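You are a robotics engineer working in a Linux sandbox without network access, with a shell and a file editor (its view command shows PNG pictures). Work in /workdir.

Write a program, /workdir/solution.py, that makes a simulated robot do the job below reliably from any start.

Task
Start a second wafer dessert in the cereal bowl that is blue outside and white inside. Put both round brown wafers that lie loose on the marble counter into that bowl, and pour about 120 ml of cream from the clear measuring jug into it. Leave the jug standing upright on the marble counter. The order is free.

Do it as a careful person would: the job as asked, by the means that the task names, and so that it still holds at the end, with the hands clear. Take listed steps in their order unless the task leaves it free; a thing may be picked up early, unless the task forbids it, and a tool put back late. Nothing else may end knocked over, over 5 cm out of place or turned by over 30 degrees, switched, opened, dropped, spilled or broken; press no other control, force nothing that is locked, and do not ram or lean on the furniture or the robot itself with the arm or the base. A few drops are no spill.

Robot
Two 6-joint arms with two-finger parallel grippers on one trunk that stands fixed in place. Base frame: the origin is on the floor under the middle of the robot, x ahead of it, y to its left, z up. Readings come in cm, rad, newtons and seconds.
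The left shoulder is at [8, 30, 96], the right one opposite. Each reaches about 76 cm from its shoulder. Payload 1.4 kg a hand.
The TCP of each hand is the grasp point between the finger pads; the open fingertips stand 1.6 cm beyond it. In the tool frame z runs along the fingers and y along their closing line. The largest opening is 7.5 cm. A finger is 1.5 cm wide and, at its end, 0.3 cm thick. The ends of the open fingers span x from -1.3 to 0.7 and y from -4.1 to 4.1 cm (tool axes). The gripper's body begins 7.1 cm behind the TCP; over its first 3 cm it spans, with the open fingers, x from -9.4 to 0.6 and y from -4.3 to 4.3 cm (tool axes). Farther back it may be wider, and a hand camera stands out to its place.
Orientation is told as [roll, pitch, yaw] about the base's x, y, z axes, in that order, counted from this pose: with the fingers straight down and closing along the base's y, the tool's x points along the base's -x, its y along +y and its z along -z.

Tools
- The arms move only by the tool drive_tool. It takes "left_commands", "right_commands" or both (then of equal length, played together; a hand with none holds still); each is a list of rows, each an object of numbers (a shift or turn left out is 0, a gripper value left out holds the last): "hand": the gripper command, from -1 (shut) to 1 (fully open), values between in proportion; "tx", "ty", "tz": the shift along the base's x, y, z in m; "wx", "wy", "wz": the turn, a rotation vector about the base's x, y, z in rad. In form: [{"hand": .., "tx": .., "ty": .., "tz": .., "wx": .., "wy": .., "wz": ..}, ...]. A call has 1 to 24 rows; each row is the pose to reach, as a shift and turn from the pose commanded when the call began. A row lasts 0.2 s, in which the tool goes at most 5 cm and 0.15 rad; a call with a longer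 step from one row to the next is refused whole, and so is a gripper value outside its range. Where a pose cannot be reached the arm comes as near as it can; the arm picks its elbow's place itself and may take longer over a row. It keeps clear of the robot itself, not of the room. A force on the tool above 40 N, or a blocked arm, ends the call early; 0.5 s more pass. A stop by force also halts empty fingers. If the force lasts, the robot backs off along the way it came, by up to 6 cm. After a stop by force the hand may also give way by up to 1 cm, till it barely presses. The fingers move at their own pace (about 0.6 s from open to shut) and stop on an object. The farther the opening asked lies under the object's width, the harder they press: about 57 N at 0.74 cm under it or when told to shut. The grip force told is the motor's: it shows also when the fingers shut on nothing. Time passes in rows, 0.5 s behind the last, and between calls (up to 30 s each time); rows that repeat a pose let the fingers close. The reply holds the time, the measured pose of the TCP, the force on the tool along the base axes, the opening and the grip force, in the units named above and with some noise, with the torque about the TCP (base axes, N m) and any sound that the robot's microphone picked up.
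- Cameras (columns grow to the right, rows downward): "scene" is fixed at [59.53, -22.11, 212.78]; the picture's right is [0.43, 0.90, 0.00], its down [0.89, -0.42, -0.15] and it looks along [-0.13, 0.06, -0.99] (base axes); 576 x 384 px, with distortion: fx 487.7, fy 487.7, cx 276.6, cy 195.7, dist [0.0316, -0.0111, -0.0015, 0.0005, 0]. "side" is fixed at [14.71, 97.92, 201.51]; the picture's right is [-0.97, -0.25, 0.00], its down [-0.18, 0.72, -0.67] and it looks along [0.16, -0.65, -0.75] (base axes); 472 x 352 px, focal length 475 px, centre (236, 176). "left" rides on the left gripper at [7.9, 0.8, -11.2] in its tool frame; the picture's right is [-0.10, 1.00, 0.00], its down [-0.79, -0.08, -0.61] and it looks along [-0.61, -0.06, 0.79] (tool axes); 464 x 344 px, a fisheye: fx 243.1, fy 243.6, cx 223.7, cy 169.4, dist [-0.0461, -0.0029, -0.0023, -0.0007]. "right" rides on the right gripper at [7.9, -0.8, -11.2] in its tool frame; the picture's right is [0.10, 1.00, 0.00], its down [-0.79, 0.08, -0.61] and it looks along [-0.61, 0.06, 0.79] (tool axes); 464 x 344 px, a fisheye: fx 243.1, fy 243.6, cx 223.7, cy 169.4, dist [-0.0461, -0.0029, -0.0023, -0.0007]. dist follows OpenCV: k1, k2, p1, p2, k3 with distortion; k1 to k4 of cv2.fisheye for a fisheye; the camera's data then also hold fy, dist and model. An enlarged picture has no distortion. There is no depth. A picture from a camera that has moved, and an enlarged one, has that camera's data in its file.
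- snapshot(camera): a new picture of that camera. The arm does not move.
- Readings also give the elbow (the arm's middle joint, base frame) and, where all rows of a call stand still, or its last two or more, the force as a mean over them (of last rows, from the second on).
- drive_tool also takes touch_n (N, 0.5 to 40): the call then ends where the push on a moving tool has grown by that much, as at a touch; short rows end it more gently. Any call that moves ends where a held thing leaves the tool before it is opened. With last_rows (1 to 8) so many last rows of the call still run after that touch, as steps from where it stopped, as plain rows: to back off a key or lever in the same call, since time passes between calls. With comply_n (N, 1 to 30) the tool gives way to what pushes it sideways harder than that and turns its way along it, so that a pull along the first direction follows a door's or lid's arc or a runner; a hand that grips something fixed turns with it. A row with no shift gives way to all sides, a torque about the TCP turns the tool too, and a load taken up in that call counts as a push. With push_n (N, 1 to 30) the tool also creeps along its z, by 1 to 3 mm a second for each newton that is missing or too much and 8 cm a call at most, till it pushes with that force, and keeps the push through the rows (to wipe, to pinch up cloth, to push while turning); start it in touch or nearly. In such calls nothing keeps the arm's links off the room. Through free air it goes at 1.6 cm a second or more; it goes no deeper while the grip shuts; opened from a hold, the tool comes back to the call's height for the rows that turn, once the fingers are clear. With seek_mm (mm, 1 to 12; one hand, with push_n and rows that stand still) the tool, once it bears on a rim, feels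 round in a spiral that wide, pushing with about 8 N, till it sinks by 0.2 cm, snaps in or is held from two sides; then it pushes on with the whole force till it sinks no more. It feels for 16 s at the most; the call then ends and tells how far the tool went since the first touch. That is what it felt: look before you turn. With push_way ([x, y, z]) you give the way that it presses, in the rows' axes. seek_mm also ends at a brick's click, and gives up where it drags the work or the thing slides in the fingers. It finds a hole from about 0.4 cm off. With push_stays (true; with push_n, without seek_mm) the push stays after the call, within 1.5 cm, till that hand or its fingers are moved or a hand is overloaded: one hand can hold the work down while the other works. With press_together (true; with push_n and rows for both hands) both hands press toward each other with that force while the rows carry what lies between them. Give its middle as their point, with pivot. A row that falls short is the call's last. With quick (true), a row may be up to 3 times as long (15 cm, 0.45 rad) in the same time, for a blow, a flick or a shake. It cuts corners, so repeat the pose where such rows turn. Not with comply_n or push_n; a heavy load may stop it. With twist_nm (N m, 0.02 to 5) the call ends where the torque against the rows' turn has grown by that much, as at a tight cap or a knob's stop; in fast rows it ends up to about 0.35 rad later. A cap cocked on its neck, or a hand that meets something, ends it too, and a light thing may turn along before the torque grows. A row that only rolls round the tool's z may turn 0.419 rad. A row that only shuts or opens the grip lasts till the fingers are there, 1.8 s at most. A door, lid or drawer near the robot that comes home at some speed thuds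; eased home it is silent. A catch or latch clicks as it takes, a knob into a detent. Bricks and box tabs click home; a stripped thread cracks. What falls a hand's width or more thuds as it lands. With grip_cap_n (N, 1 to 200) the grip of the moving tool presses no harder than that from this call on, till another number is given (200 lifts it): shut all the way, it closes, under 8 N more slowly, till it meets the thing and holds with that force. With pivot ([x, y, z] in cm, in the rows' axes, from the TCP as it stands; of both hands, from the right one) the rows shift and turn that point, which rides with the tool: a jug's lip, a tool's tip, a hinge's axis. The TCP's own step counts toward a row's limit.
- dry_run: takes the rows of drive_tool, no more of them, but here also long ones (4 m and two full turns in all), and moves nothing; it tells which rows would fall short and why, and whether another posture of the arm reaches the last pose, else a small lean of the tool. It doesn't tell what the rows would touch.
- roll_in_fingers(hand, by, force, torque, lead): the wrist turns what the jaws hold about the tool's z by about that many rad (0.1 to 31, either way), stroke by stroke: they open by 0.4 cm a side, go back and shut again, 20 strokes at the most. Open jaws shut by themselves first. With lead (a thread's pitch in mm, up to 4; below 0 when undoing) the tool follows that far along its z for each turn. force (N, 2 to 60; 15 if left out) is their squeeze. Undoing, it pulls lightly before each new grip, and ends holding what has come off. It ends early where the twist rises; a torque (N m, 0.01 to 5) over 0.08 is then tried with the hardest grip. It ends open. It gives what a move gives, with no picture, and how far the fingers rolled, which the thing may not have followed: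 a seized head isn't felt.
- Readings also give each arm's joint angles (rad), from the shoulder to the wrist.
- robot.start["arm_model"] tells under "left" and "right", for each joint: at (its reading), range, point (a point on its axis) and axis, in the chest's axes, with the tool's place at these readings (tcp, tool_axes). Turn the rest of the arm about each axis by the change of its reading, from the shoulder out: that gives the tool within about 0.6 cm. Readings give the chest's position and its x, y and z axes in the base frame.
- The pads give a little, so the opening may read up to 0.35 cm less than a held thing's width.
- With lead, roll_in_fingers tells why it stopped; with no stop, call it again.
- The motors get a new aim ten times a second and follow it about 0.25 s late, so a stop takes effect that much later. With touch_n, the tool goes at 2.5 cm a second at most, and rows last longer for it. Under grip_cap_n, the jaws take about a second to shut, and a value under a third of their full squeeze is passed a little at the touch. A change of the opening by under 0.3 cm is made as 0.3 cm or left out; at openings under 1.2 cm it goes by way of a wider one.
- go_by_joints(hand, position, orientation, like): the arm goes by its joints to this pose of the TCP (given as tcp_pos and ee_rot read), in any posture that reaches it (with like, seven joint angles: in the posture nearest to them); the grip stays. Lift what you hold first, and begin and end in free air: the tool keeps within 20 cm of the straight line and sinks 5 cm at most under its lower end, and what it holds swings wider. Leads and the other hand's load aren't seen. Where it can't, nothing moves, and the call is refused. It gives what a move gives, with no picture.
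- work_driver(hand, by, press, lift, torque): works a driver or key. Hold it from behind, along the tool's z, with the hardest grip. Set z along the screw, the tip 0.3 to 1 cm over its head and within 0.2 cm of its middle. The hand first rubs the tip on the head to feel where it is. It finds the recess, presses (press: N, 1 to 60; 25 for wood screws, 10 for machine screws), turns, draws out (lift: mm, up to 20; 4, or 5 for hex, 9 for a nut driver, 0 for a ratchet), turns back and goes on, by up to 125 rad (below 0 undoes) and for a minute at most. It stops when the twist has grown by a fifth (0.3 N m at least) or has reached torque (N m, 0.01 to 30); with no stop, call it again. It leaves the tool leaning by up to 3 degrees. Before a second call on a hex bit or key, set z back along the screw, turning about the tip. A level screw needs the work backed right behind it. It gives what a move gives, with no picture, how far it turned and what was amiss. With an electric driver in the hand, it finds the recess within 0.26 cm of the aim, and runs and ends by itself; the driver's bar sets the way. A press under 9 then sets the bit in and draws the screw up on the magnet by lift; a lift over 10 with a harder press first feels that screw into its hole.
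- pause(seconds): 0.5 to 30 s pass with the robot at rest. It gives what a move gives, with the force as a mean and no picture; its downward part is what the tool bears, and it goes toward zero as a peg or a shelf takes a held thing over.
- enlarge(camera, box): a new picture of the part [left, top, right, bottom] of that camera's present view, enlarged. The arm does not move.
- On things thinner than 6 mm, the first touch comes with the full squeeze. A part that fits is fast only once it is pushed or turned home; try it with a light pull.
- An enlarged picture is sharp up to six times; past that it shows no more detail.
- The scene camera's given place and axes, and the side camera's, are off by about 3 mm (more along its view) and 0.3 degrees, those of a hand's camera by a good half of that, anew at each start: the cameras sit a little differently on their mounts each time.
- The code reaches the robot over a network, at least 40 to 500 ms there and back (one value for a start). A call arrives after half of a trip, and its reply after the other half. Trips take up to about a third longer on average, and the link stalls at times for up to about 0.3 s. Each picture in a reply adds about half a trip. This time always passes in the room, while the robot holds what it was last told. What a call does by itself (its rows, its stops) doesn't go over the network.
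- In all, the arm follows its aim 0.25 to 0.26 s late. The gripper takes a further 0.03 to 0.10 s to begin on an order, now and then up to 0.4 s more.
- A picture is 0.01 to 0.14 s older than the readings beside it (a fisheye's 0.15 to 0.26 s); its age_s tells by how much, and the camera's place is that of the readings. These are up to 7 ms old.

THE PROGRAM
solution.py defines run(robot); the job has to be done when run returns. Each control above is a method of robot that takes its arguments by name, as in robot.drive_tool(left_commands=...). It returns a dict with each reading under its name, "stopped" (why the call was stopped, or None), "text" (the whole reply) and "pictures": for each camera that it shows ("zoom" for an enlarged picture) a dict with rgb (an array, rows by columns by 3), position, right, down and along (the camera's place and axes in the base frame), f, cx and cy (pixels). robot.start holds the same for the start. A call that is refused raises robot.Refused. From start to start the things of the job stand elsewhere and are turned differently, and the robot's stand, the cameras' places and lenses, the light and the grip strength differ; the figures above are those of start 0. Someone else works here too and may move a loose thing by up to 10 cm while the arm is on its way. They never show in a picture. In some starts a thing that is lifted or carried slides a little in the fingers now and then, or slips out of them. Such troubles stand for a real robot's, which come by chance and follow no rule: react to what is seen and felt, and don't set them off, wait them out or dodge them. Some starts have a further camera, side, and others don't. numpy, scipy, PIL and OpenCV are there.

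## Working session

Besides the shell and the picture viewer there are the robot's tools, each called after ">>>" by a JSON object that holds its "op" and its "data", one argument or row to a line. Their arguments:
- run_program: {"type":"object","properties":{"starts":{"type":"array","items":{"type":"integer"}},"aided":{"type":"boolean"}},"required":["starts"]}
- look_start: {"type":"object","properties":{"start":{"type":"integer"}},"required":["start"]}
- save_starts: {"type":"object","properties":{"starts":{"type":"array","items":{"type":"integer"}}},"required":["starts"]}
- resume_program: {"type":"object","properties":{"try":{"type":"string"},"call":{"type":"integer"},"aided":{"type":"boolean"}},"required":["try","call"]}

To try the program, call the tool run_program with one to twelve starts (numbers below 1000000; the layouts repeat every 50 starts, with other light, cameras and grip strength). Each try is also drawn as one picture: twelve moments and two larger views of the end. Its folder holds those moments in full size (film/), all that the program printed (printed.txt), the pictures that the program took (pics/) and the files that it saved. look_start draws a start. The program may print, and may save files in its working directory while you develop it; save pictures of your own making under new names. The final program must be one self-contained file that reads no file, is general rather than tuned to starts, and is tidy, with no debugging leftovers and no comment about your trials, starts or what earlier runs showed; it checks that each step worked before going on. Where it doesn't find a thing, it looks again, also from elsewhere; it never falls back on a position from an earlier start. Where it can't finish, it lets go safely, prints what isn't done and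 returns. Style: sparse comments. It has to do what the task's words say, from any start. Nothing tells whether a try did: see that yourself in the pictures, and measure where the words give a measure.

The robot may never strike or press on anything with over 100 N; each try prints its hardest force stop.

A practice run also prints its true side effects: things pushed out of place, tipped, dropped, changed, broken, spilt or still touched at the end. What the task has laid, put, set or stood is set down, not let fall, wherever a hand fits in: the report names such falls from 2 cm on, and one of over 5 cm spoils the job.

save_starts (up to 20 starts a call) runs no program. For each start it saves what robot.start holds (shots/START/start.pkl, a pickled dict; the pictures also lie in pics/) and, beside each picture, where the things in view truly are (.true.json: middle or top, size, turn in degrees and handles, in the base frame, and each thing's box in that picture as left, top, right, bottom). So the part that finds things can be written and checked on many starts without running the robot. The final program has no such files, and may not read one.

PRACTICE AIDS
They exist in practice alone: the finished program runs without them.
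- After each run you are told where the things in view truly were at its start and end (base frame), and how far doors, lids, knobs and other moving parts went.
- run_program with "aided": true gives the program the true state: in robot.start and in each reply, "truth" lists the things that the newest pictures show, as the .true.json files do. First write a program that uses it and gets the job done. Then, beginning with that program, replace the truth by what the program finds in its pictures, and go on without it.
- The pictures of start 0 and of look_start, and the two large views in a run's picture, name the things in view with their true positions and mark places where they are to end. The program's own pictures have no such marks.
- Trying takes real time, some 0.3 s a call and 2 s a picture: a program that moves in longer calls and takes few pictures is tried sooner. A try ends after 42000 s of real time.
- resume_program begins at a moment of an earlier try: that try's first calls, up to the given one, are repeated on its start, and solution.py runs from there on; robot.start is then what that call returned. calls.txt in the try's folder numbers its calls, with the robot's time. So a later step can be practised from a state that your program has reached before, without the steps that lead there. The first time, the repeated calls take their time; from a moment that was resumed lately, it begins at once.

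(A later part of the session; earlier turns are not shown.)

```bash
cd /workdir; cat src/a_geom.py src/b_things.py src/c_arm.py
```

```text
"""Puts the two loose wafers into the cereal bowl and pours 120 ml of cream over them."""
import re

import cv2
import numpy as np
from scipy import ndimage
from scipy.spatial import cKDTree
from scipy.spatial.transform import Rotation

# Lengths are in cm, volumes in ml, angles in rad.
COUNTER = 90.0
UP = np.array([0.0, 0.0, 1.0])
rad = np.radians
norm = np.linalg.norm


class Trouble(Exception):
    pass


class Sagged(Trouble):
    """A loaded arm trailed its command too far, was stopped, and has sunk."""


def turn(v):
    return cv2.Rodrigues(np.asarray(v, float))[0]


def turn_of(R):
    return Rotation.from_matrix(R).as_rotvec()


def about_z(a):
    return turn([0, 0, a])


def heading(a):
    return np.array([np.cos(a), np.sin(a), 0.0])


def bearing(v):
    return np.arctan2(v[1], v[0])


def wrap(a):
    return (a + np.pi) % (2 * np.pi) - np.pi


def unit(v):
    return v / (norm(v, axis=-1, keepdims=True) + 1e-12)


def gap(a, b):
    return norm(np.asarray(a)[..., :2] - np.asarray(b)[..., :2], axis=-1)


def ring(r, z, a):
    return np.stack(np.broadcast_arrays(r * np.cos(a), r * np.sin(a), z), -1)


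class Pose:
    def __init__(self, p=(0, 0, 0), R=np.eye(3)):
        self.p, self.R = np.array(p, float), np.array(R, float)

    def __call__(self, points):
        return np.asarray(points, float) @ self.R.T + self.p

    def __mul__(self, other):
        return Pose(self(other.p), self.R @ other.R)

    def inverse(self):
        return Pose(-self.R.T @ self.p, self.R.T)

    def moved(self, shift=(0, 0, 0), rotation=(0, 0, 0)):
        return Pose(self.p + shift, turn(rotation) @ self.R)

    def plus(self, way):
        return self.moved(way[:3], way[3:])

    def way_to(self, other):
        """The shift and the turn that lead to other."""
        return np.r_[other.p - self.p, turn_of(other.R @ self.R.T)]

    def off(self, other):
        return norm(self.way_to(other).reshape(2, 3), axis=1)

    def toward(self, other, share):
        return self.plus(self.way_to(other) * share)

    @property
    def yaw(self):
        return bearing(self.R[:, 0])

    @property
    def lean(self):
        return np.arccos(np.clip(self.R[2, 2], -1, 1))


class View:
    """A picture with its camera."""

    def __init__(self, picture):
        self.rgb = np.asarray(picture["rgb"], np.float32)
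        self.size = np.array(self.rgb.shape[1::-1])
        self.eye = np.array(picture["position"], float)
        self.axes = np.array([picture["right"], picture["down"], picture["along"]], float)
        self.f = np.array([picture["f"], picture.get("fy", picture["f"])], float)
        self.centre = np.array([picture["cx"], picture["cy"]], float)
        self.dist = picture.get("dist")
        self.fisheye = picture.get("model") == "fisheye"
        self.layers = {}

    def _bend(self, xy):
        if self.dist is None:
            return xy
        k, r2 = self.dist, (xy ** 2).sum(-1, keepdims=True)
        if self.fisheye:
            r = np.sqrt(r2) + 1e-9
            t = np.arctan(r)
            return xy * t * (1 + k[0] * t ** 2 + k[1] * t ** 4 + k[2] * t ** 6 + k[3] * t ** 8) / r
        r2 = np.minimum(r2, 2.0)
        cross = 2 * xy[..., :1] * xy[..., 1:] * np.array([k[2], k[3]])
        return xy * (1 + k[0] * r2 + k[1] * r2 ** 2 + k[4] * r2 ** 3) + cross + (r2 + 2 * xy ** 2) * np.array([k[3], k[2]])

    def project(self, points):
        d = (np.asarray(points, float) - self.eye) @ self.axes.T
        return self._bend(d[..., :2] / np.maximum(d[..., 2:], 1e-3)) * self.f + self.centre

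    def rays(self, pixels):
        bent = (np.asarray(pixels, float) - self.centre) / self.f
        xy = bent.copy()
        for _ in range(0 if self.dist is None else 25):
            xy += (bent - self._bend(xy)) * (1 + (xy ** 2).sum(-1, keepdims=True) * self.fisheye) ** 0.7
        return unit(np.concatenate([xy, np.ones_like(xy[..., :1])], -1) @ self.axes)

    def on_level(self, pixels, z):
        d = self.rays(pixels)
        return self.eye + d * (z - self.eye[2]) / d[..., 2:]

    def shows(self, pixels, margin=2):
        return ((pixels >= margin) & (pixels < self.size - 1 - margin)).all(-1)

    def scale(self, point):
        """Pixels per cm about point."""
        across = np.cross(unit(point - self.eye), self.axes[:2])
        return norm(self.project(point + 0.1 * unit(across)) - self.project(point), axis=1).mean() / 0.1

    def layer(self, name, blur=0.8):
        if (name, blur) not in self.layers:
            r, g, b = np.log(cv2.GaussianBlur(self.rgb, (0, 0), 0.6) + 20).transpose(2, 0, 1)
            image = {"blue": b - r, "red": r - g - np.maximum(g - b, 0), "light": (r + g + b) / 3,
                     "colour": np.dstack([r, g, b])}[name]
            self.layers[name, blur] = cv2.GaussianBlur(image, (0, 0), blur)
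        return self.layers[name, blur]


def sample(image, pixels):
    grid = pixels.reshape(-1, pixels.shape[-2], 2).astype(np.float32)
    values = cv2.remap(image, grid[..., 0], grid[..., 1], cv2.INTER_LINEAR, borderMode=cv2.BORDER_REPLICATE)
    return values.reshape(pixels.shape[:-1] + image.shape[2:])


class Edge:
    """Points of a thing's outline, with what the picture shows across it."""

    def __init__(self, points, along, outward, layer, kind, full, width=0.0):
        self.points, self.along, self.outward = points, along, outward
        self.layer, self.kind, self.full, self.width = layer, kind, full, width

    def in_view(self, view, pose):
        pixels = view.project(pose(self.points))
        t = unit(view.project(pose(self.points + 0.05 * self.along)) - pixels)
        normals = np.stack([t[:, 1], -t[:, 0]], -1)
        out = view.project(pose(self.points + 0.05 * self.outward)) - pixels
        return pixels, normals * np.sign((normals * out).sum(-1, keepdims=True) + 1e-12)

    def response(self, view, pixels, normals, step):
        """From 0 to about 1: how much each pixel looks like this edge."""
        image = view.layer(self.layer, round(3 * step) / 5)
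        inner, outer = sample(image, pixels - step * normals), sample(image, pixels + step * normals)
        if self.kind == "change":
            value = norm(outer - inner, axis=-1)
        elif self.kind in ("rise", "fall"):
            value = (outer - inner) * (1 if self.kind == "rise" else -1)
        else:
            inner, outer = sample(image, pixels - 2 * step * normals), sample(image, pixels + 2 * step * normals)
            middle = sample(image, pixels)
            ridge, valley = middle - np.maximum(inner, outer), np.minimum(inner, outer) - middle
            value = {"ridge": ridge, "valley": valley, "line": np.maximum(ridge, valley)}[self.kind]
        value = np.maximum(value, 0) * view.shows(pixels)
        return value / (value + self.full)


def likely_poses(view, outline, pose, span, swings):
    """Poses shifted across the line of sight, or swung about the eye, whose outlines lie well on the picture."""
    edges, score = outline(pose.inverse()(view.eye)), 0
    middle = pose(np.vstack([edge.points for edge in edges]).mean(0))
    scale = view.scale(middle)
    step = max(1.0, span * scale / 20)
    axis = np.arange(-span * scale, span * scale + 0.1, step)
    shifts = np.stack(np.meshgrid(axis, axis), -1)
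    for edge in edges:
        pixels, normals = edge.in_view(view, pose)
        response = edge.response(view, pixels + shifts[:, :, None], normals, max(step, edge.width * scale))
        score = score + response.sum(-1) / max(len(pixels), 1)
    top = score == ndimage.maximum_filter(score, 5)
    rays, sight = view.rays(view.project(middle) + shifts[top][np.argsort(-score[top])[:3]]), middle - view.eye
    return [Pose(view.eye + ray * norm(sight), turn(swing * np.cross(unit(sight), ray))) * pose.moved(-middle)
            for ray in rays for swing in swings]


def fit(view, outline, prior, spread, search):
    """Finds a thing's outline near prior. Gives the pose and each edge's share of matched points."""
    deeper = 0.45 * min(search, spread[2]) * unit(prior.p - view.eye)
    ways, swings = ((-1, 0, 1), (0, 1)) if norm(deeper) > 0.5 else ((0,), (0,))
    starts = [prior] + [pose for way in ways for pose in likely_poses(view, outline, prior.moved(way * deeper), search, swings)]
    return max((refine(view, outline, prior, spread, start) for start in starts), key=lambda found: sum(found[1]))


def refine(view, outline, prior, spread, pose, spans=(0.6, 0.45, 0.45, 0.3, 0.2, 0.15)):
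    spread = np.asarray(spread, float)
    scale = view.scale(pose(np.vstack([edge.points for edge in outline(pose.inverse()(view.eye))]).mean(0)))
    for span in spans:
        reach = max(3.0, span * scale)
        offsets = np.linspace(-reach, reach, 41)
        found = []
        for edge in outline(pose.inverse()(view.eye)):
            pixels, normals = edge.in_view(view, pose)
            step = max(1.0, reach / 10, edge.width * scale)
            score = edge.response(view, pixels[:, None] + offsets[:, None] * normals[:, None], normals[:, None], step)
            score = ndimage.gaussian_filter1d(score, 1.0, axis=1) * (1 - 0.3 * (offsets / reach) ** 2)
            at = offsets[score.argmax(1)]
            found.append((edge.points, pixels + at[:, None] * normals, normals, score.max(1)))
        points, targets, normals, strength = (np.concatenate(part) for part in zip(*found))

        def misses(p):
            return ((view.project(p(points)) - targets) * normals).sum(-1)

        noise = max(0.8, reach / 4)
        for _ in range(4):
            miss = misses(pose)
            slope = np.stack([(misses(pose.plus(d)) - miss) / 1e-3 for d in np.eye(6) * 1e-3], -1)
            weight = strength ** 2 / (1 + (miss / noise) ** 2) ** 2 / noise ** 2
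            pose = pose.plus(np.linalg.solve(slope.T * weight @ slope + np.diag(spread ** -2.0),
                                             -slope.T @ (weight * miss) - prior.way_to(pose) / spread ** 2))
    good = (np.abs(misses(pose)) < max(1.5, 0.1 * scale)) & (strength > 0.3)
    return pose, [part.mean() if len(part) else 0.0 for part in np.split(good, np.cumsum([len(f[0]) for f in found])[:-1])]


def circle(r, z, angles, *look):
    return Edge(ring(r, z, angles), ring(1, 0, angles + np.pi / 2), ring(1, 0, angles), *look)


def flanks(radii, heights, eye, *look):
    """The silhouette of a round body seen from eye."""
    slope = np.gradient(radii, heights)
    facing = (radii + slope * (eye[2] - heights)) / norm(eye[:2])
    seen = np.abs(facing) < 1
    a = bearing(eye) + np.r_[np.arccos(facing[seen]), -np.arccos(facing[seen])]
    r, z, s = (np.tile(v[seen], 2) for v in (radii, heights, slope))
    points, outward = ring(r, z, a), unit(ring(1, -s, a))
    return Edge(points, unit(np.cross(outward, points - eye)), outward, *look)


# Shapes, as heights and radii over each thing's foot. The jug's x axis points to its handle.
BOWL_RIM = 6.8
BOWL_OUTSIDE = ([0, 0.8, 1.5, 2.5, 3.5, 4.5, 5.5, 6.5, 6.8], [3.4, 3.6, 4.6, 5.7, 6.4, 6.9, 7.2, 7.4, 7.45])
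BOWL_INSIDE = ([0.75, 0.95, 1.5, 2.5, 3.13, 4.12, 5.5, 6.8], [3.0, 3.42, 4.15, 5.25, 5.75, 6.33, 6.85, 7.1])
JUG_RIM = 14.42
JUG_OUTSIDE = ([0, JUG_RIM], [5.02, 5.97])
JUG_INSIDE = ([0.35, JUG_RIM], [4.84, 5.77])
JUG_MARKS = np.array([2.0, 3.6, 5.13, 6.62, 8.04, 9.42, 10.74, 12.03])
JUG_LIP = np.array([-7.1, 0, JUG_RIM])
JUG_BAR = 9.45
WAFER = ([0.0, 0.15, 0.3, 0.45, 0.6, 0.7, 0.8], [1.42, 1.42, 1.33, 1.15, 0.88, 0.62, 0.0])
AROUND = np.linspace(-np.pi, np.pi, 72, endpoint=False)
PLACES = np.stack(np.meshgrid(np.arange(28, 82, 0.5), np.arange(-52, 48, 0.5), [COUNTER], indexing="ij"), -1)[:, :, 0]
STANDING = [2, 2, 1e-3, 1e-4, 1e-4, 1e-3]
FROM_HAND = [2, 2, 2, 0.07, 0.07, 1e-3]


def radius(shape, z):
    return np.interp(z, *shape)


def content(shape, level):
    z = np.linspace(shape[0][0], max(level, shape[0][0]), 60)
    return np.pi * np.mean(radius(shape, z) ** 2) * (z[-1] - z[0])


def shell(shape):
    return np.vstack([ring(radius(shape, z), z, AROUND[::2]) for z in np.linspace(0, shape[0][-1], 14)])


def jug_rim(a):
    return ring(5.88 + 1.21 * np.exp(-(wrap(a - np.pi) / 0.31) ** 2), JUG_RIM, a)


BOWL_BODY = np.vstack([shell(BOWL_OUTSIDE), shell(BOWL_INSIDE)])
JUG_HANDLE = np.array([(x, y, z) for y in (-0.7, 0.7) for x, z in
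                       [(9.45, z) for z in np.arange(3.5, 13)] + [(x, 13.4) for x in np.arange(6, 10)]])
JUG_BODY = np.vstack([shell(JUG_OUTSIDE), jug_rim(AROUND), JUG_HANDLE])


def facing(eye, half):
    return bearing(eye) + np.linspace(-half, half, 30)


def bowl_from_above(eye):
    return [circle(7.33, BOWL_RIM, AROUND, "blue", "rise", 0.06)]


def bowl_from_aside(eye):
    z, near = np.arange(1, 6.6, 0.25), facing(eye, 1.3)
    return [circle(7.3, BOWL_RIM, near, "blue", "rise", 0.1),
            circle(7.3, BOWL_RIM, near + np.pi, "colour", "change", 0.1),
            flanks(radius(BOWL_OUTSIDE, z), z, eye, "blue", "fall", 0.1)]


def round_rim(eye):
    return [circle(5.88, JUG_RIM, AROUND, "light", "valley", 0.05, 0.1)]


def jug_from_above(eye):
    a = np.r_[AROUND, np.pi + np.linspace(-0.5, 0.5, 24)]
    along = unit(jug_rim(a + 0.01) - jug_rim(a))
    return [Edge(jug_rim(a), along, ring(1, 0, a), "light", "valley", 0.06, 0.1)]


def jug_top(eye):
    z, rim = np.linspace(5, 14, 16), jug_from_above(eye)[0]
    return [Edge(rim.points, rim.along, rim.outward, "light", "line", 0.06),
            flanks(radius(JUG_OUTSIDE, z), z, eye, "colour", "change", 0.1)]


def wafer_outline(eye):
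    z, near = np.linspace(0.05, 0.78, 25), facing(eye, 1.4)
    return [circle(1.42, 0.05, near, "blue", "rise", 0.15), flanks(radius(WAFER, z), z, eye, "blue", "rise", 0.15)]


def at_places(view, image, points):
    pixels = view.project(PLACES.reshape(-1, 1, 3) + points)
    return (sample(image.astype(np.float32), pixels) * view.shows(pixels)).mean(-1).reshape(PLACES.shape[:2])


def edge_at_places(view, edge):
    points = PLACES.reshape(-1, 1, 3) + edge.points
    pixels = view.project(points)
    normals = unit(view.project(points + 0.05 * edge.outward) - pixels)
    return edge.response(view, pixels, normals, 1.0).mean(-1).reshape(PLACES.shape[:2])


def peaks(score, least, most=3):
    score = ndimage.gaussian_filter(score, 0.5)
    top = (score == ndimage.maximum_filter(score, 7)) & (score > least)
    return PLACES[top][np.argsort(-score[top])[:most]]


def tints(view):
    """The picture's log colours against those of the marble."""
    colour = view.layer("colour", 0.3)
    pixels = view.project(PLACES[30:70:2, ::2].reshape(-1, 3))
    return (colour - np.median(sample(colour, pixels[view.shows(pixels)][None])[0], 0)).transpose(2, 0, 1)


def bowl_candidates(view):
    r, g, b = tints(view)
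    white = (np.abs(r - b) < 0.35) & (g > -0.5)
    inside = np.vstack([ring(k, BOWL_RIM, AROUND[::4]) for k in (2.5, 4.5, 6.3)])
    return peaks(edge_at_places(view, bowl_from_above(None)[0]) * at_places(view, white, inside) ** 2, 0.2)


def jug_candidates(view):
    return peaks(edge_at_places(view, round_rim(None)[0]), 0.15)
< truncated lines 375-501 >
...abs(levels - levels[near.argmax(1), None]) < 0.15)
    edge = weight @ levels / weight.sum(1)
    bends = np.abs(edge - (np.roll(edge, 4) + np.roll(edge, -4)) / 2)
    return levels[i], score[i], np.median(bends[top[:, 0] >= 0.4 * np.percentile(top, 70)])


def calm_cream(level):
    """Cream at rest climbs the wall a little."""
    return content(BOWL_INSIDE, level - np.interp(level, [2.5, 2.95], [0.19, 0.26]))


def stirred_cream(level):
    return content(BOWL_INSIDE, level + 0.1) * (level > 1.05)


def brown_in_bowl(view, bowl):
    """The places in the bowl, 0.2 cm apart, that wafers cover."""
    cells = np.stack(np.meshgrid(*[np.arange(-6.4, 6.5, 0.2)] * 2, [1.5]), -1).reshape(-1, 3)
    cells = cells[gap(cells, [0, 0]) < 6.4]
    blue = sample(view.layer("blue"), view.project(bowl(cells))[None])[0]
    return cells[blue < np.median(blue) - 0.2]


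def from_hand(view):
    return view.eye[2] < COUNTER + 50


def fit_bowl(view, place):
    if from_hand(view):
        bowl, shares = fit(view, bowl_from_aside, Pose(place), FROM_HAND, 3.0)
        return Pose([*bowl.p[:2], COUNTER]), np.mean(shares)
    bowl, (rim,) = fit(view, bowl_from_above, Pose(place), STANDING, 2.0)
    across = sample(view.layer("blue", 0.3), view.project(bowl(ring(np.arange(6.8, 8.2, 0.05), BOWL_RIM, AROUND[:, None]))))
    blue = np.mean(across.max(1) - np.maximum(across[:, 0], np.minimum(across[:, -1], 0.3)) > 0.08)
    return Pose(bowl.p), min(rim, 2 * blue)


def fit_jug(view, place):
    """The jug by its rim, and its heading by the spout."""
    if from_hand(view):
        first, outline, spread = jug_top, jug_top, FROM_HAND
    else:
        first, outline, spread = round_rim, jug_from_above, STANDING
    jug = fit(view, first, Pose(place), spread, 2.5)[0]
    rim, turned = outline(jug.inverse()(view.eye))[0], [jug * Pose(R=about_z(a)) for a in AROUND]
    jug = max(turned, key=lambda pose: rim.response(view, *(part[None] for part in rim.in_view(view, pose)), 2.0).sum())
    jug, shares = refine(view, outline, jug, spread[:5] + [0.06], jug, (0.4, 0.3, 0.2, 0.15))
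    return Pose([*jug.p[:2], COUNTER], about_z(jug.yaw)), shares[0]


def tipped(azimuth, tilt):
    return about_z(azimuth + np.pi) @ turn([0, -tilt, 0])


def brimming_tilt(volume):
    """The tilt at which the jug holds just that much."""
    tilts = rad(np.arange(88, 10, -4))
    return np.interp(volume, [cream_volume(up, JUG_LIP @ up) for up in (tipped(0, a)[2] for a in tilts)], tilts)


DOWN = np.diag([-1.0, 1.0, -1.0])
HAND_CAMERA = (7.9, 0, -11.2)
ELBOW_STRAIGHT = 0.45
JOINT_MARGIN = 0.07
SHOULDER_PLAY = 0.038
LOADED = 2.5
ROW_KEYS = ("tx", "ty", "tz", "wx", "wy", "wz")


def aim(azimuth, pitch):
    """Fingers that lean by pitch from straight down toward azimuth, and close level."""
    return about_z(azimuth) @ turn([0, -pitch, 0]) @ DOWN


def backed(pose, distance):
    return pose.moved(-distance * pose.R[:, 2])


def line(a, b, step=2.0, swing=0.08):
    n = max(1, int(np.ceil((a.off(b) / (step, swing)).max())))
    return [a.toward(b, (i + 1) / n) for i in range(n)]


def hand_balls(opening):
    """The hand as balls (x, y, z, radius) in the tool's frame."""
    finger = [(-0.4, 0.15, 1.0, 0.1), (-0.8, 0.4, -1.5, 0.7), (-0.8, 0.8, -4, 1.2), (-3.5, 0.8, -4.5, 1.3),
              (-0.9, 1.0, -6.3, 1.5), (-4.4, 1.0, -6.5, 1.5), (-8, 1.0, -6.8, 1.5)]
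    balls = [(x, side * (opening / 2 + y), z, r) for x, y, z, r in finger for side in (-1, 1)]
    balls += [(x, y, -8.9, 2.0) for x in (-1.2, -4.4, -7.6) for y in (-2.5, 0, 2.5)]
    balls += [(-4.4, 0, -13, 3.5), (-9.5, 0, -12, 2.5), (-4.4, 0, -18, 4.5), (-4.4, 0, -24, 5.5),
              (1, 0, -13, 1.0), (4.5, 0, -12, 1.0), (*HAND_CAMERA, 1.8)]
    return np.array(balls)


def hand_at(poses, opening):
    balls = hand_balls(opening)
    return np.array([pose(balls[:, :3]) for pose in poses]), balls[:, 3]


def clearance(poses, opening, things):
    """For each pose, the room between the hand and the points of things or the counter."""
    points, radii = hand_at(poses, opening)
    room = points[..., 2] - COUNTER + 2.0 * (radii < 1.25) * (hand_balls(opening)[:, 2] > -5)
    if len(things):
        room = np.minimum(room, cKDTree(things).query(points, distance_upper_bound=12)[0])
    return (room - radii).min(1)


class Chain:
    """An arm's kinematics, for many poses at once."""

    def __init__(self, model, chest):
        self.live = norm(model["axis"], axis=1) > 0.5
        self.rest, self.limits, points, axes = (np.array(model[k], float)[self.live] for k in ("at", "range", "point", "axis"))
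        self.points, self.axes = points + chest, unit(axes)
        self.limits[2, 0] = ELBOW_STRAIGHT
        self.limits += [JOINT_MARGIN, -JOINT_MARGIN]
        self.tool = Pose(np.array(model["tcp"]) + chest, Rotation.from_matrix(np.transpose(model["tool_axes"])).as_matrix())

    def forward(self, joints):
        R, t = np.tile(np.eye(3), (len(joints), 1, 1)), np.zeros((len(joints), 3))
        places, axes = [], []
        for axis, point, angle in zip(self.axes, self.points, (joints - self.rest).T):
            places.append(R @ point + t)
            axes.append(R @ axis)
            R = R @ Rotation.from_rotvec(angle[:, None] * axis).as_matrix()
            t = places[-1] - R @ point
        return R @ self.tool.p + t, R @ self.tool.R, np.stack(places, 1), np.stack(axes, 1)

    def poses(self, joints):
        return [Pose(p, R) for p, R in zip(*self.forward(joints)[:2])]

    def solve(self, poses):
        """The joints for each pose, and their slack to the limits (below 0 where it is out of reach)."""
        goal_p, goal_R = np.array([pose.p for pose in poses]), np.array([pose.R for pose in poses])
        joints = np.tile(self.rest, (len(poses), 1))
        for _ in range(22):
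            p, R, places, axes = self.forward(joints)
            miss = np.c_[(goal_p - p) / 20, turn_of(goal_R @ R.transpose(0, 2, 1))]
            slope = np.concatenate([np.cross(axes, p[:, None] - places) / 20, axes], -1)
            pull = (slope @ miss[..., None])[..., 0]
            slope *= ~((joints <= self.limits[:, 0]) & (pull < 0) | (joints >= self.limits[:, 1]) & (pull > 0))[..., None]
            damping = (1e-3 + 0.5 * norm(miss, axis=1))[:, None, None] * np.eye(6)
            step = np.linalg.solve(slope @ slope.transpose(0, 2, 1) + damping, slope @ miss[..., None])[..., 0]
            step *= np.minimum(1, 0.4 / (np.abs(step).max(1, keepdims=True) + 1e-9))
            joints = np.clip(joints + step, *self.limits.T)
        slack = np.minimum(joints - self.limits[:, 0], self.limits[:, 1] - joints).min(1)
        return joints, slack - 5 * norm(miss, axis=1)

    def sweep(self, a, b):
        """Poses along an even motion of the joints, short enough for rows."""
        trial = self.poses(np.linspace(a, b, 11))
        longest = np.max([x.off(y) for x, y in zip(trial, trial[1:])], 0)
        return self.poses(np.linspace(a, b, 2 + int(10 * (longest / (3.0, 0.11)).max())))[1:]


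class Arm:
    def __init__(self, rig, side):
        self.rig, self.side, self.sign = rig, side, 1 if side == "left" else -1
        start = rig.robot.start
        self.chain = Chain(start["arm_model"][side], np.array(start["chest position"]))
        self.aimed, self.lost_lead = self.pose, None

    def read(self, name):
        return np.array(self.rig.state[f"{self.side}_{name}"], float)

    @property
    def pose(self):
        return Pose(self.read("tcp_pos"), Rotation.from_euler("xyz", self.read("ee_rot")).as_matrix() @ DOWN)

    @property
    def joints(self):
        return self.read("joint angles")[self.chain.live]

    @property
    def width(self):
        return float(self.read("width"))

    @property
    def lead(self):
        """How far the command lies ahead of the soft arm."""
        return self.pose.way_to(self.aimed) if self.lost_lead is None else self.lost_lead

    def command(self, poses, opening=None, **options):
        """Drives through these commanded poses. Tells whether the arm could reach them all."""
        for i in range(0, len(poses), 24):
            lead, batch = self.lead, poses[i:i + 24]
            rows = [dict(zip(ROW_KEYS, (self.aimed.way_to(pose) / [100, 100, 100, 1, 1, 1]).tolist())) for pose in batch]
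            for row in rows if opening is not None else []:
                row["hand"] = float(np.clip(opening / 3.75 - 1, -1, 1))
            reply = self.rig.call("drive_tool", **{self.side + "_commands": rows}, **options)
            self.lost_lead = None
            if reply["stopped"] and "blocked;" in reply["stopped"] and lead[2] > LOADED:
                self.aimed, self.lost_lead = batch[-1].plus(-lead), lead
                raise Sagged("the arm has sunk under its load")
            if reply["stopped"]:
                self.aimed = self.pose.plus(0.4 * lead)
                raise Trouble(f"the move {reply['stopped'].split(';')[0]}")
            short = re.search(r"\(row (\d+):.*? short by ([\d.]+) cm and ([\d.]+) rad", reply["text"])
            if short:
                row, *lack = map(float, short.groups())
                last, wanted = ([self.aimed] + batch)[int(row) - 1:int(row) + 1]
                self.aimed = wanted.toward(last, min(1, max(np.array(lack) / np.add(last.off(wanted), [0.01, 0.02]))))
                return False
            self.aimed = batch[-1]
        return True

    def shifted(self, change):
        """The way that the tool goes with this change of the joints."""
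        here, there = self.chain.poses(np.array([self.joints, self.joints + change]))
        return here.way_to(there)

    def follow(self, poses, start=None, **options):
        """Drives along poses that begin at start, with the command's present lead."""
        lead = start.way_to(self.aimed) if start else self.lead
        poses = [pose.plus(lead) for pose in poses]
        poses = line(self.aimed, poses[0], 3.5, 0.12) + poses[1:]
        if lead[2] > LOADED:
            # A loaded shoulder sticks: it needs a push to rise, which is taken off again at the end.
            shoulder = self.chain.solve([self.aimed] + poses)[0][:, 1]
            push = self.shifted([0, min(0, shoulder[-1] - shoulder.min() - SHOULDER_PLAY), 0, 0, 0, 0])
            shares = [0.5] + [1] * len(poses) + [1, 0.7, 0.35, 0]
            if push[2] > 0.3:
                poses = [pose.plus(push * share) for pose, share in zip([self.aimed] + poses + poses[-1:] * 4, shares)]
        return self.command(poses, **options)

    def creep(self, way):
        """A small move of the loaded arm in which the shoulder doesn't rise."""
        change = np.diff(self.chain.solve([self.pose, self.pose.plus(way)])[0], axis=0)[0]
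        way = way + self.shifted(min(change[1], 0) * np.array([0, -1, 1, 0, 0, 0]))
        self.command(line(self.aimed, self.aimed.plus(way), 0.3, 0.012))

    def glide(self, *goals, step=2.0, swing=0.08):
        return self.follow([pose for a, b in zip((self.pose,) + goals, goals) for pose in line(a, b, step, swing)])

    def settle(self, goal, near, tries=3, step=1.0):
        for _ in range(tries):
            if np.all(self.pose.off(goal) < (near, 0.03)):
                break
            self.glide(goal, step=step, swing=0.05)
        if self.pose.off(goal)[0] > near + 1.5:
            raise Trouble(f"the {self.side} hand doesn't get to its place")

    def grip(self, opening, **options):
        self.command([self.aimed] * 3, opening, **options)

    def route(self, goal, things, opening):
        here, routes = self.pose, []
        ends = clearance([here, goal], opening, things)
        for up, down in ((0, 0), (6, 0), (0, 6), (6, 6), (12, 12), (20, 20)):
            stops = [backed(end, rise / 2).moved(UP * rise * 0.7) for end, rise in ((here, up), (goal, down)) if rise]
            joints = [self.joints, *self.chain.solve(stops + [goal])[0]]
            poses = [pose for a, b in zip(joints, joints[1:]) for pose in self.chain.sweep(a, b)]
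            from_ends = np.array([[norm(pose.p - end.p) for end in (here, goal)] for pose in poses])
            needed = np.minimum(3.0, (ends - 0.5 + 0.2 * from_ends).min(1))
            routes.append((min(0, (clearance(poses, opening, things) - needed).min()), -len(poses), poses))
        lack, _, poses = max(routes, key=lambda route: route[:2])
        if lack < -1.5:
            raise Trouble(f"the {self.side} hand has no free way")
        return poses

    def travel(self, goal, things, opening=None):
        """Goes by the joints to goal, over the things."""
        for _ in range(4):
            poses = self.route(goal, things, max(self.width, opening or 0))
            self.follow(poses, self.chain.poses(self.joints[None])[0], opening=opening)
            if np.all(self.pose.off(poses[-1]) < (3.5, 0.2)):
                return
        raise Trouble(f"the {self.side} hand doesn't get to its place")


class Rig:
    """The robot with its latest readings, its arms and its cameras."""

    def __init__(self, robot):
        self.robot, self.state = robot, dict(robot.start)
        self.arms = {side: Arm(self, side) for side in ("left", "right")}
        self.seen = {name: View(picture) for name, picture in robot.start["pictures"].items()}
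        self.mounts = {side: arm.pose.inverse() * Pose(self.seen[side].eye, self.seen[side].axes.T)
                       for side, arm in self.arms.items()}

    def call(self, name, **arguments):
        try:
            reply = getattr(self.robot, name)(**arguments)
        except self.robot.Refused as refusal:
            raise Trouble(f"{name} was refused: {refusal}")
        self.state.update(reply)
        return reply

    def look(self, camera):
        return View(self.call("snapshot", camera=camera)["pictures"][camera])

    def close_look(self, camera, points, margin):
        """An enlarged picture of these points and of what lies within margin of them."""
        lens = self.seen[camera]
        if camera in self.arms:
            place = self.arms[camera].pose * self.mounts[camera]
            lens.eye, lens.axes = place.p, place.R.T
        d = (np.atleast_2d(points) - lens.eye) @ lens.axes.T
        depth = np.maximum(d[:, 2:], 1.0)
        window = np.clip([((d[:, :2] - margin) / depth).min(0), ((d[:, :2] + margin) / depth).max(0)], -2, 2)
        widest = np.abs(window).max(0)
        widest *= min(1, 1.95 / norm(widest))
        (x0, y0), (x1, y1) = np.clip(window, -widest, widest)
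        corners = lens.project(lens.eye + np.array([[[x, y, 1] for x in (x0, x1)] for y in (y0, y1)]) @ lens.axes)
        low = np.maximum([corners[:, 0, 0].max(), corners[0, :, 1].max()], 0)
        high = np.minimum([corners[:, 1, 0].min(), corners[1, :, 1].min()], lens.size)
        if (high - low).min() < 16:
            return self.look(camera)
        return View(self.call("enlarge", camera=camera, box=[int(round(v)) for v in (*low, *high)])["pictures"]["zoom"])
```

```bash
cd /workdir; sed -n 105,250p src/b_things.py
```

```text
    r, g, b = tints(view)
    white = (np.abs(r - b) < 0.35) & (g > -0.5)
    inside = np.vstack([ring(k, BOWL_RIM, AROUND[::4]) for k in (2.5, 4.5, 6.3)])
    return peaks(edge_at_places(view, bowl_from_above(None)[0]) * at_places(view, white, inside) ** 2, 0.2)


def jug_candidates(view):
    return peaks(edge_at_places(view, round_rim(None)[0]), 0.15)


def wafer_candidates(view):
    r, g, b = tints(view)
    brown = np.minimum(r - g, g - b) > 0.14
    inside = np.vstack([ring(k, 0.4, AROUND[::9]) for k in (0.4, 0.9)])
    beside = np.vstack([ring(k, 0.4, AROUND[::4]) for k in (2.3, 3.0)])
    places = peaks(at_places(view, brown, inside) - 2 * at_places(view, r - b > 0.3, beside), 0.35, 8)

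    def warmth(points, percentile):
        return np.percentile(sample(r - b, view.project(points)[None]), percentile)

    return [place for place in places if warmth(place + inside, 50) > warmth(place + beside, 80) + 0.33]


def on_jug(places, outward, *look):
    """An edge on the jug's wall, from azimuths in degrees, heights, and outward ways as (round, up)."""
    (a, z), (sideways, upward) = np.transpose(places), np.transpose(outward)
    tangent = ring(1, 0, rad(a) + np.pi / 2)
    return Edge(ring(radius(JUG_OUTSIDE, z), z, rad(a)), upward[:, None] * tangent + sideways[:, None] * UP,
                sideways[:, None] * tangent + upward[:, None] * UP, *look)


def jug_scale():
    """The red marks, their numbers, and the ends of both."""
    marks, numbers, ends = [], [], []
    for i, z in enumerate(JUG_MARKS):
        marks += [((a, z), (0, 1)) for a in np.arange(-109, -94 if i % 2 else -101, 2.5)]
        if i % 2:
            numbers += [((a, z), (0, 1)) for a in np.linspace(-88.5, -79, 5)]
            ends += [((-67 if i == 7 else -77, z + dz), (1, 0)) for dz in np.linspace(-0.12, 0.12, 5)]
        else:
            ends += [((-100.7, z), (1, 0))] * 2
    return [on_jug(*zip(*marks), "red", "ridge", 0.04, 0.05), on_jug(*zip(*numbers), "red", "ridge", 0.04, 0.28),
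            on_jug(*zip(*ends), "red", "fall", 0.04, 0.2)]


def jug_from_aside(eye):
    z, low = np.linspace(3, 13.5, 10), np.linspace(0.5, 2.2, 8)
    return jug_scale() + [circle(4.85, 0.35, facing(eye, 1.1), "light", "fall", 0.1),
                          flanks(radius(JUG_INSIDE, low), low, eye, "colour", "change", 0.1),
                          flanks(radius(JUG_OUTSIDE, z), z, eye, "colour", "change", 0.2)]


def jug_in_hand(eye):
    z = np.linspace(0.5, 9.5, 16)
    return jug_scale() + [circle(5.0, 0.03, facing(eye, 1.1), "colour", "change", 0.1),
                          flanks(radius(JUG_OUTSIDE, z), z, eye, "colour", "change", 0.1)]


def cavity():
    z = np.arange(0.4, JUG_RIM, 0.1)
    r, a = np.sqrt((np.arange(400) + 0.5) / 400), np.arange(400) * 2.39996
    wall = radius(JUG_INSIDE, z)[:, None]
    return ring(wall * r, z[:, None], a + 7 * z[:, None]).reshape(-1, 3), np.repeat(np.pi * wall ** 2 * 0.1 / 400, 400)


JUG_CELLS, JUG_CELL_SIZES = cavity()


def cream_volume(up, height):
    """What the jug holds under the plane at height along up, in the jug's frame."""
    return JUG_CELL_SIZES @ np.clip((height - JUG_CELLS @ up) / 0.2 + 0.5, 0, 1)


def cream_height(up, volume):
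    heights = JUG_CELLS @ up
    order = np.argsort(heights)
    return np.interp(volume, np.cumsum(JUG_CELL_SIZES[order]), heights[order])


def shore(up, height):
    """Points where that plane meets the jug's wall and floor, and how they move as it rises."""
    a = np.linspace(0, 2 * np.pi, 1440, endpoint=False)
    rising = ring(0.066, 1, a)
    points = ring(4.817, 0, a)
    points += rising * ((height - points @ up) / (rising @ up))[:, None]
    dry = points[:, 2] < JUG_INSIDE[0][0]
    points[dry] = ring(JUG_INSIDE[1][0], JUG_INSIDE[0][0], a[dry])
    rising[dry] = up * [1, 1, 0]
    rising /= (rising @ up)[:, None]
    points += rising * (height - points @ up)[:, None]
    run = np.r_[0, np.cumsum(norm(np.diff(points, axis=0), axis=1))]
    even = np.searchsorted(run, np.linspace(0, run[-1], 150, endpoint=False))
    return points[even], rising[even]


def gauge(view, jug, up, volume, span, lean):
    """The cream's surface within span and lean of the given one: its normal, the volume, and how well it shows."""
    points, rising = shore(up, cream_height(up, volume))
    along = unit(np.roll(points, 1, 0) - np.roll(points, -1, 0))
    low = points[:, 2] < 8.5
    edge = Edge(points[low], along[low], rising[low], "colour", "change", 0.08)
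    middle = edge.points.mean(0)
    rises = np.arange(-1, 1, 0.04 / (span + 9 * lean + 0.3)) * (span + 9 * lean + 0.3)
    pixels = view.project(jug(edge.points[:, None] + rises[:, None] * edge.outward[:, None]))
    response = edge.response(view, pixels, edge.in_view(view, jug)[1][:, None], max(1.2, 0.07 * view.scale(jug(middle))))
    response -= ndimage.uniform_filter1d(response, 25, axis=1)
    side, grid = unit(np.cross(up, [0, 1, 0])), np.arange(-lean, lean + 1e-6, 0.01)
    leans = (grid[:, None, None] * side + grid[:, None] * np.cross(up, side)).reshape(-1, 3)
    lifts = np.arange(-span, span + 1e-6, 0.04)
    at = (lifts[:, None, None] - leans @ (edge.points - middle).T - rises[0]) / 0.04
    score = sample(response, np.stack(np.broadcast_arrays(at, np.arange(len(edge.points))), -1)).mean(-1)
    best = np.unravel_index(score.argmax(), score.shape)[0]
    weight = np.maximum(score - 0.8 * score.max(), 1e-9) * (np.abs(lifts - lifts[best]) < 0.25)[:, None]
    middle = middle + np.average(lifts, weights=weight.sum(1)) * up
    up = unit(up + np.average(leans, axis=0, weights=weight.sum(0)))
    return up, cream_volume(up, middle @ up), score.max()


def standing_volume(view, jug):
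    """The cream in the upright jug, seen from well above its surface."""
    top = min(jug.inverse()(view.eye)[2] - 1.5, 8.0)
    return gauge(view, jug, UP, content(JUG_INSIDE, (top + 1) / 2), (top - 1) / 2, 0.02)[1:]


def bowl_level(view, bowl):
    """The height of the cream's outermost edge on the bowl's wall, how well it shows, and how ragged it is."""
    levels, a = np.arange(0.8, 4.6, 0.02), np.linspace(0, 2 * np.pi, 120, endpoint=False)[:, None]
    pixels, outer = (view.project(bowl(ring(radius(BOWL_INSIDE, levels) + more, levels, a))) for more in (0, 0.05))
    response = Edge(None, None, None, "light", "fall", 0.05).response(view, pixels, unit(outer - pixels), 1.2)
    score = ndimage.gaussian_filter1d(response.mean(0), 2.0)
    score = (score - np.median(score)) * (score == ndimage.maximum_filter1d(score, 15)) * (levels < 4.4)
    i = np.flatnonzero(score >= 0.7 * score.max())[-1]
    near = ndimage.gaussian_filter(response / (10 - 9 * response), (0.7, 1.0)) * (np.abs(levels - levels[i]) < 0.37)
    top = near.max(1, keepdims=True)
    weight = np.maximum(near - 0.6 * top, 1e-9) * (np.abs(levels - levels[near.argmax(1), None]) < 0.15)
    edge = weight @ levels / weight.sum(1)
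    bends = np.abs(edge - (np.roll(edge, 4) + np.roll(edge, -4)) / 2)
    return levels[i], score[i], np.median(bends[top[:, 0] >= 0.4 * np.percentile(top, 70)])


def calm_cream(level):
    """Cream at rest climbs the wall a little."""
    return content(BOWL_INSIDE, level - np.interp(level, [2.5, 2.95], [0.19, 0.26]))


def stirred_cream(level):
```

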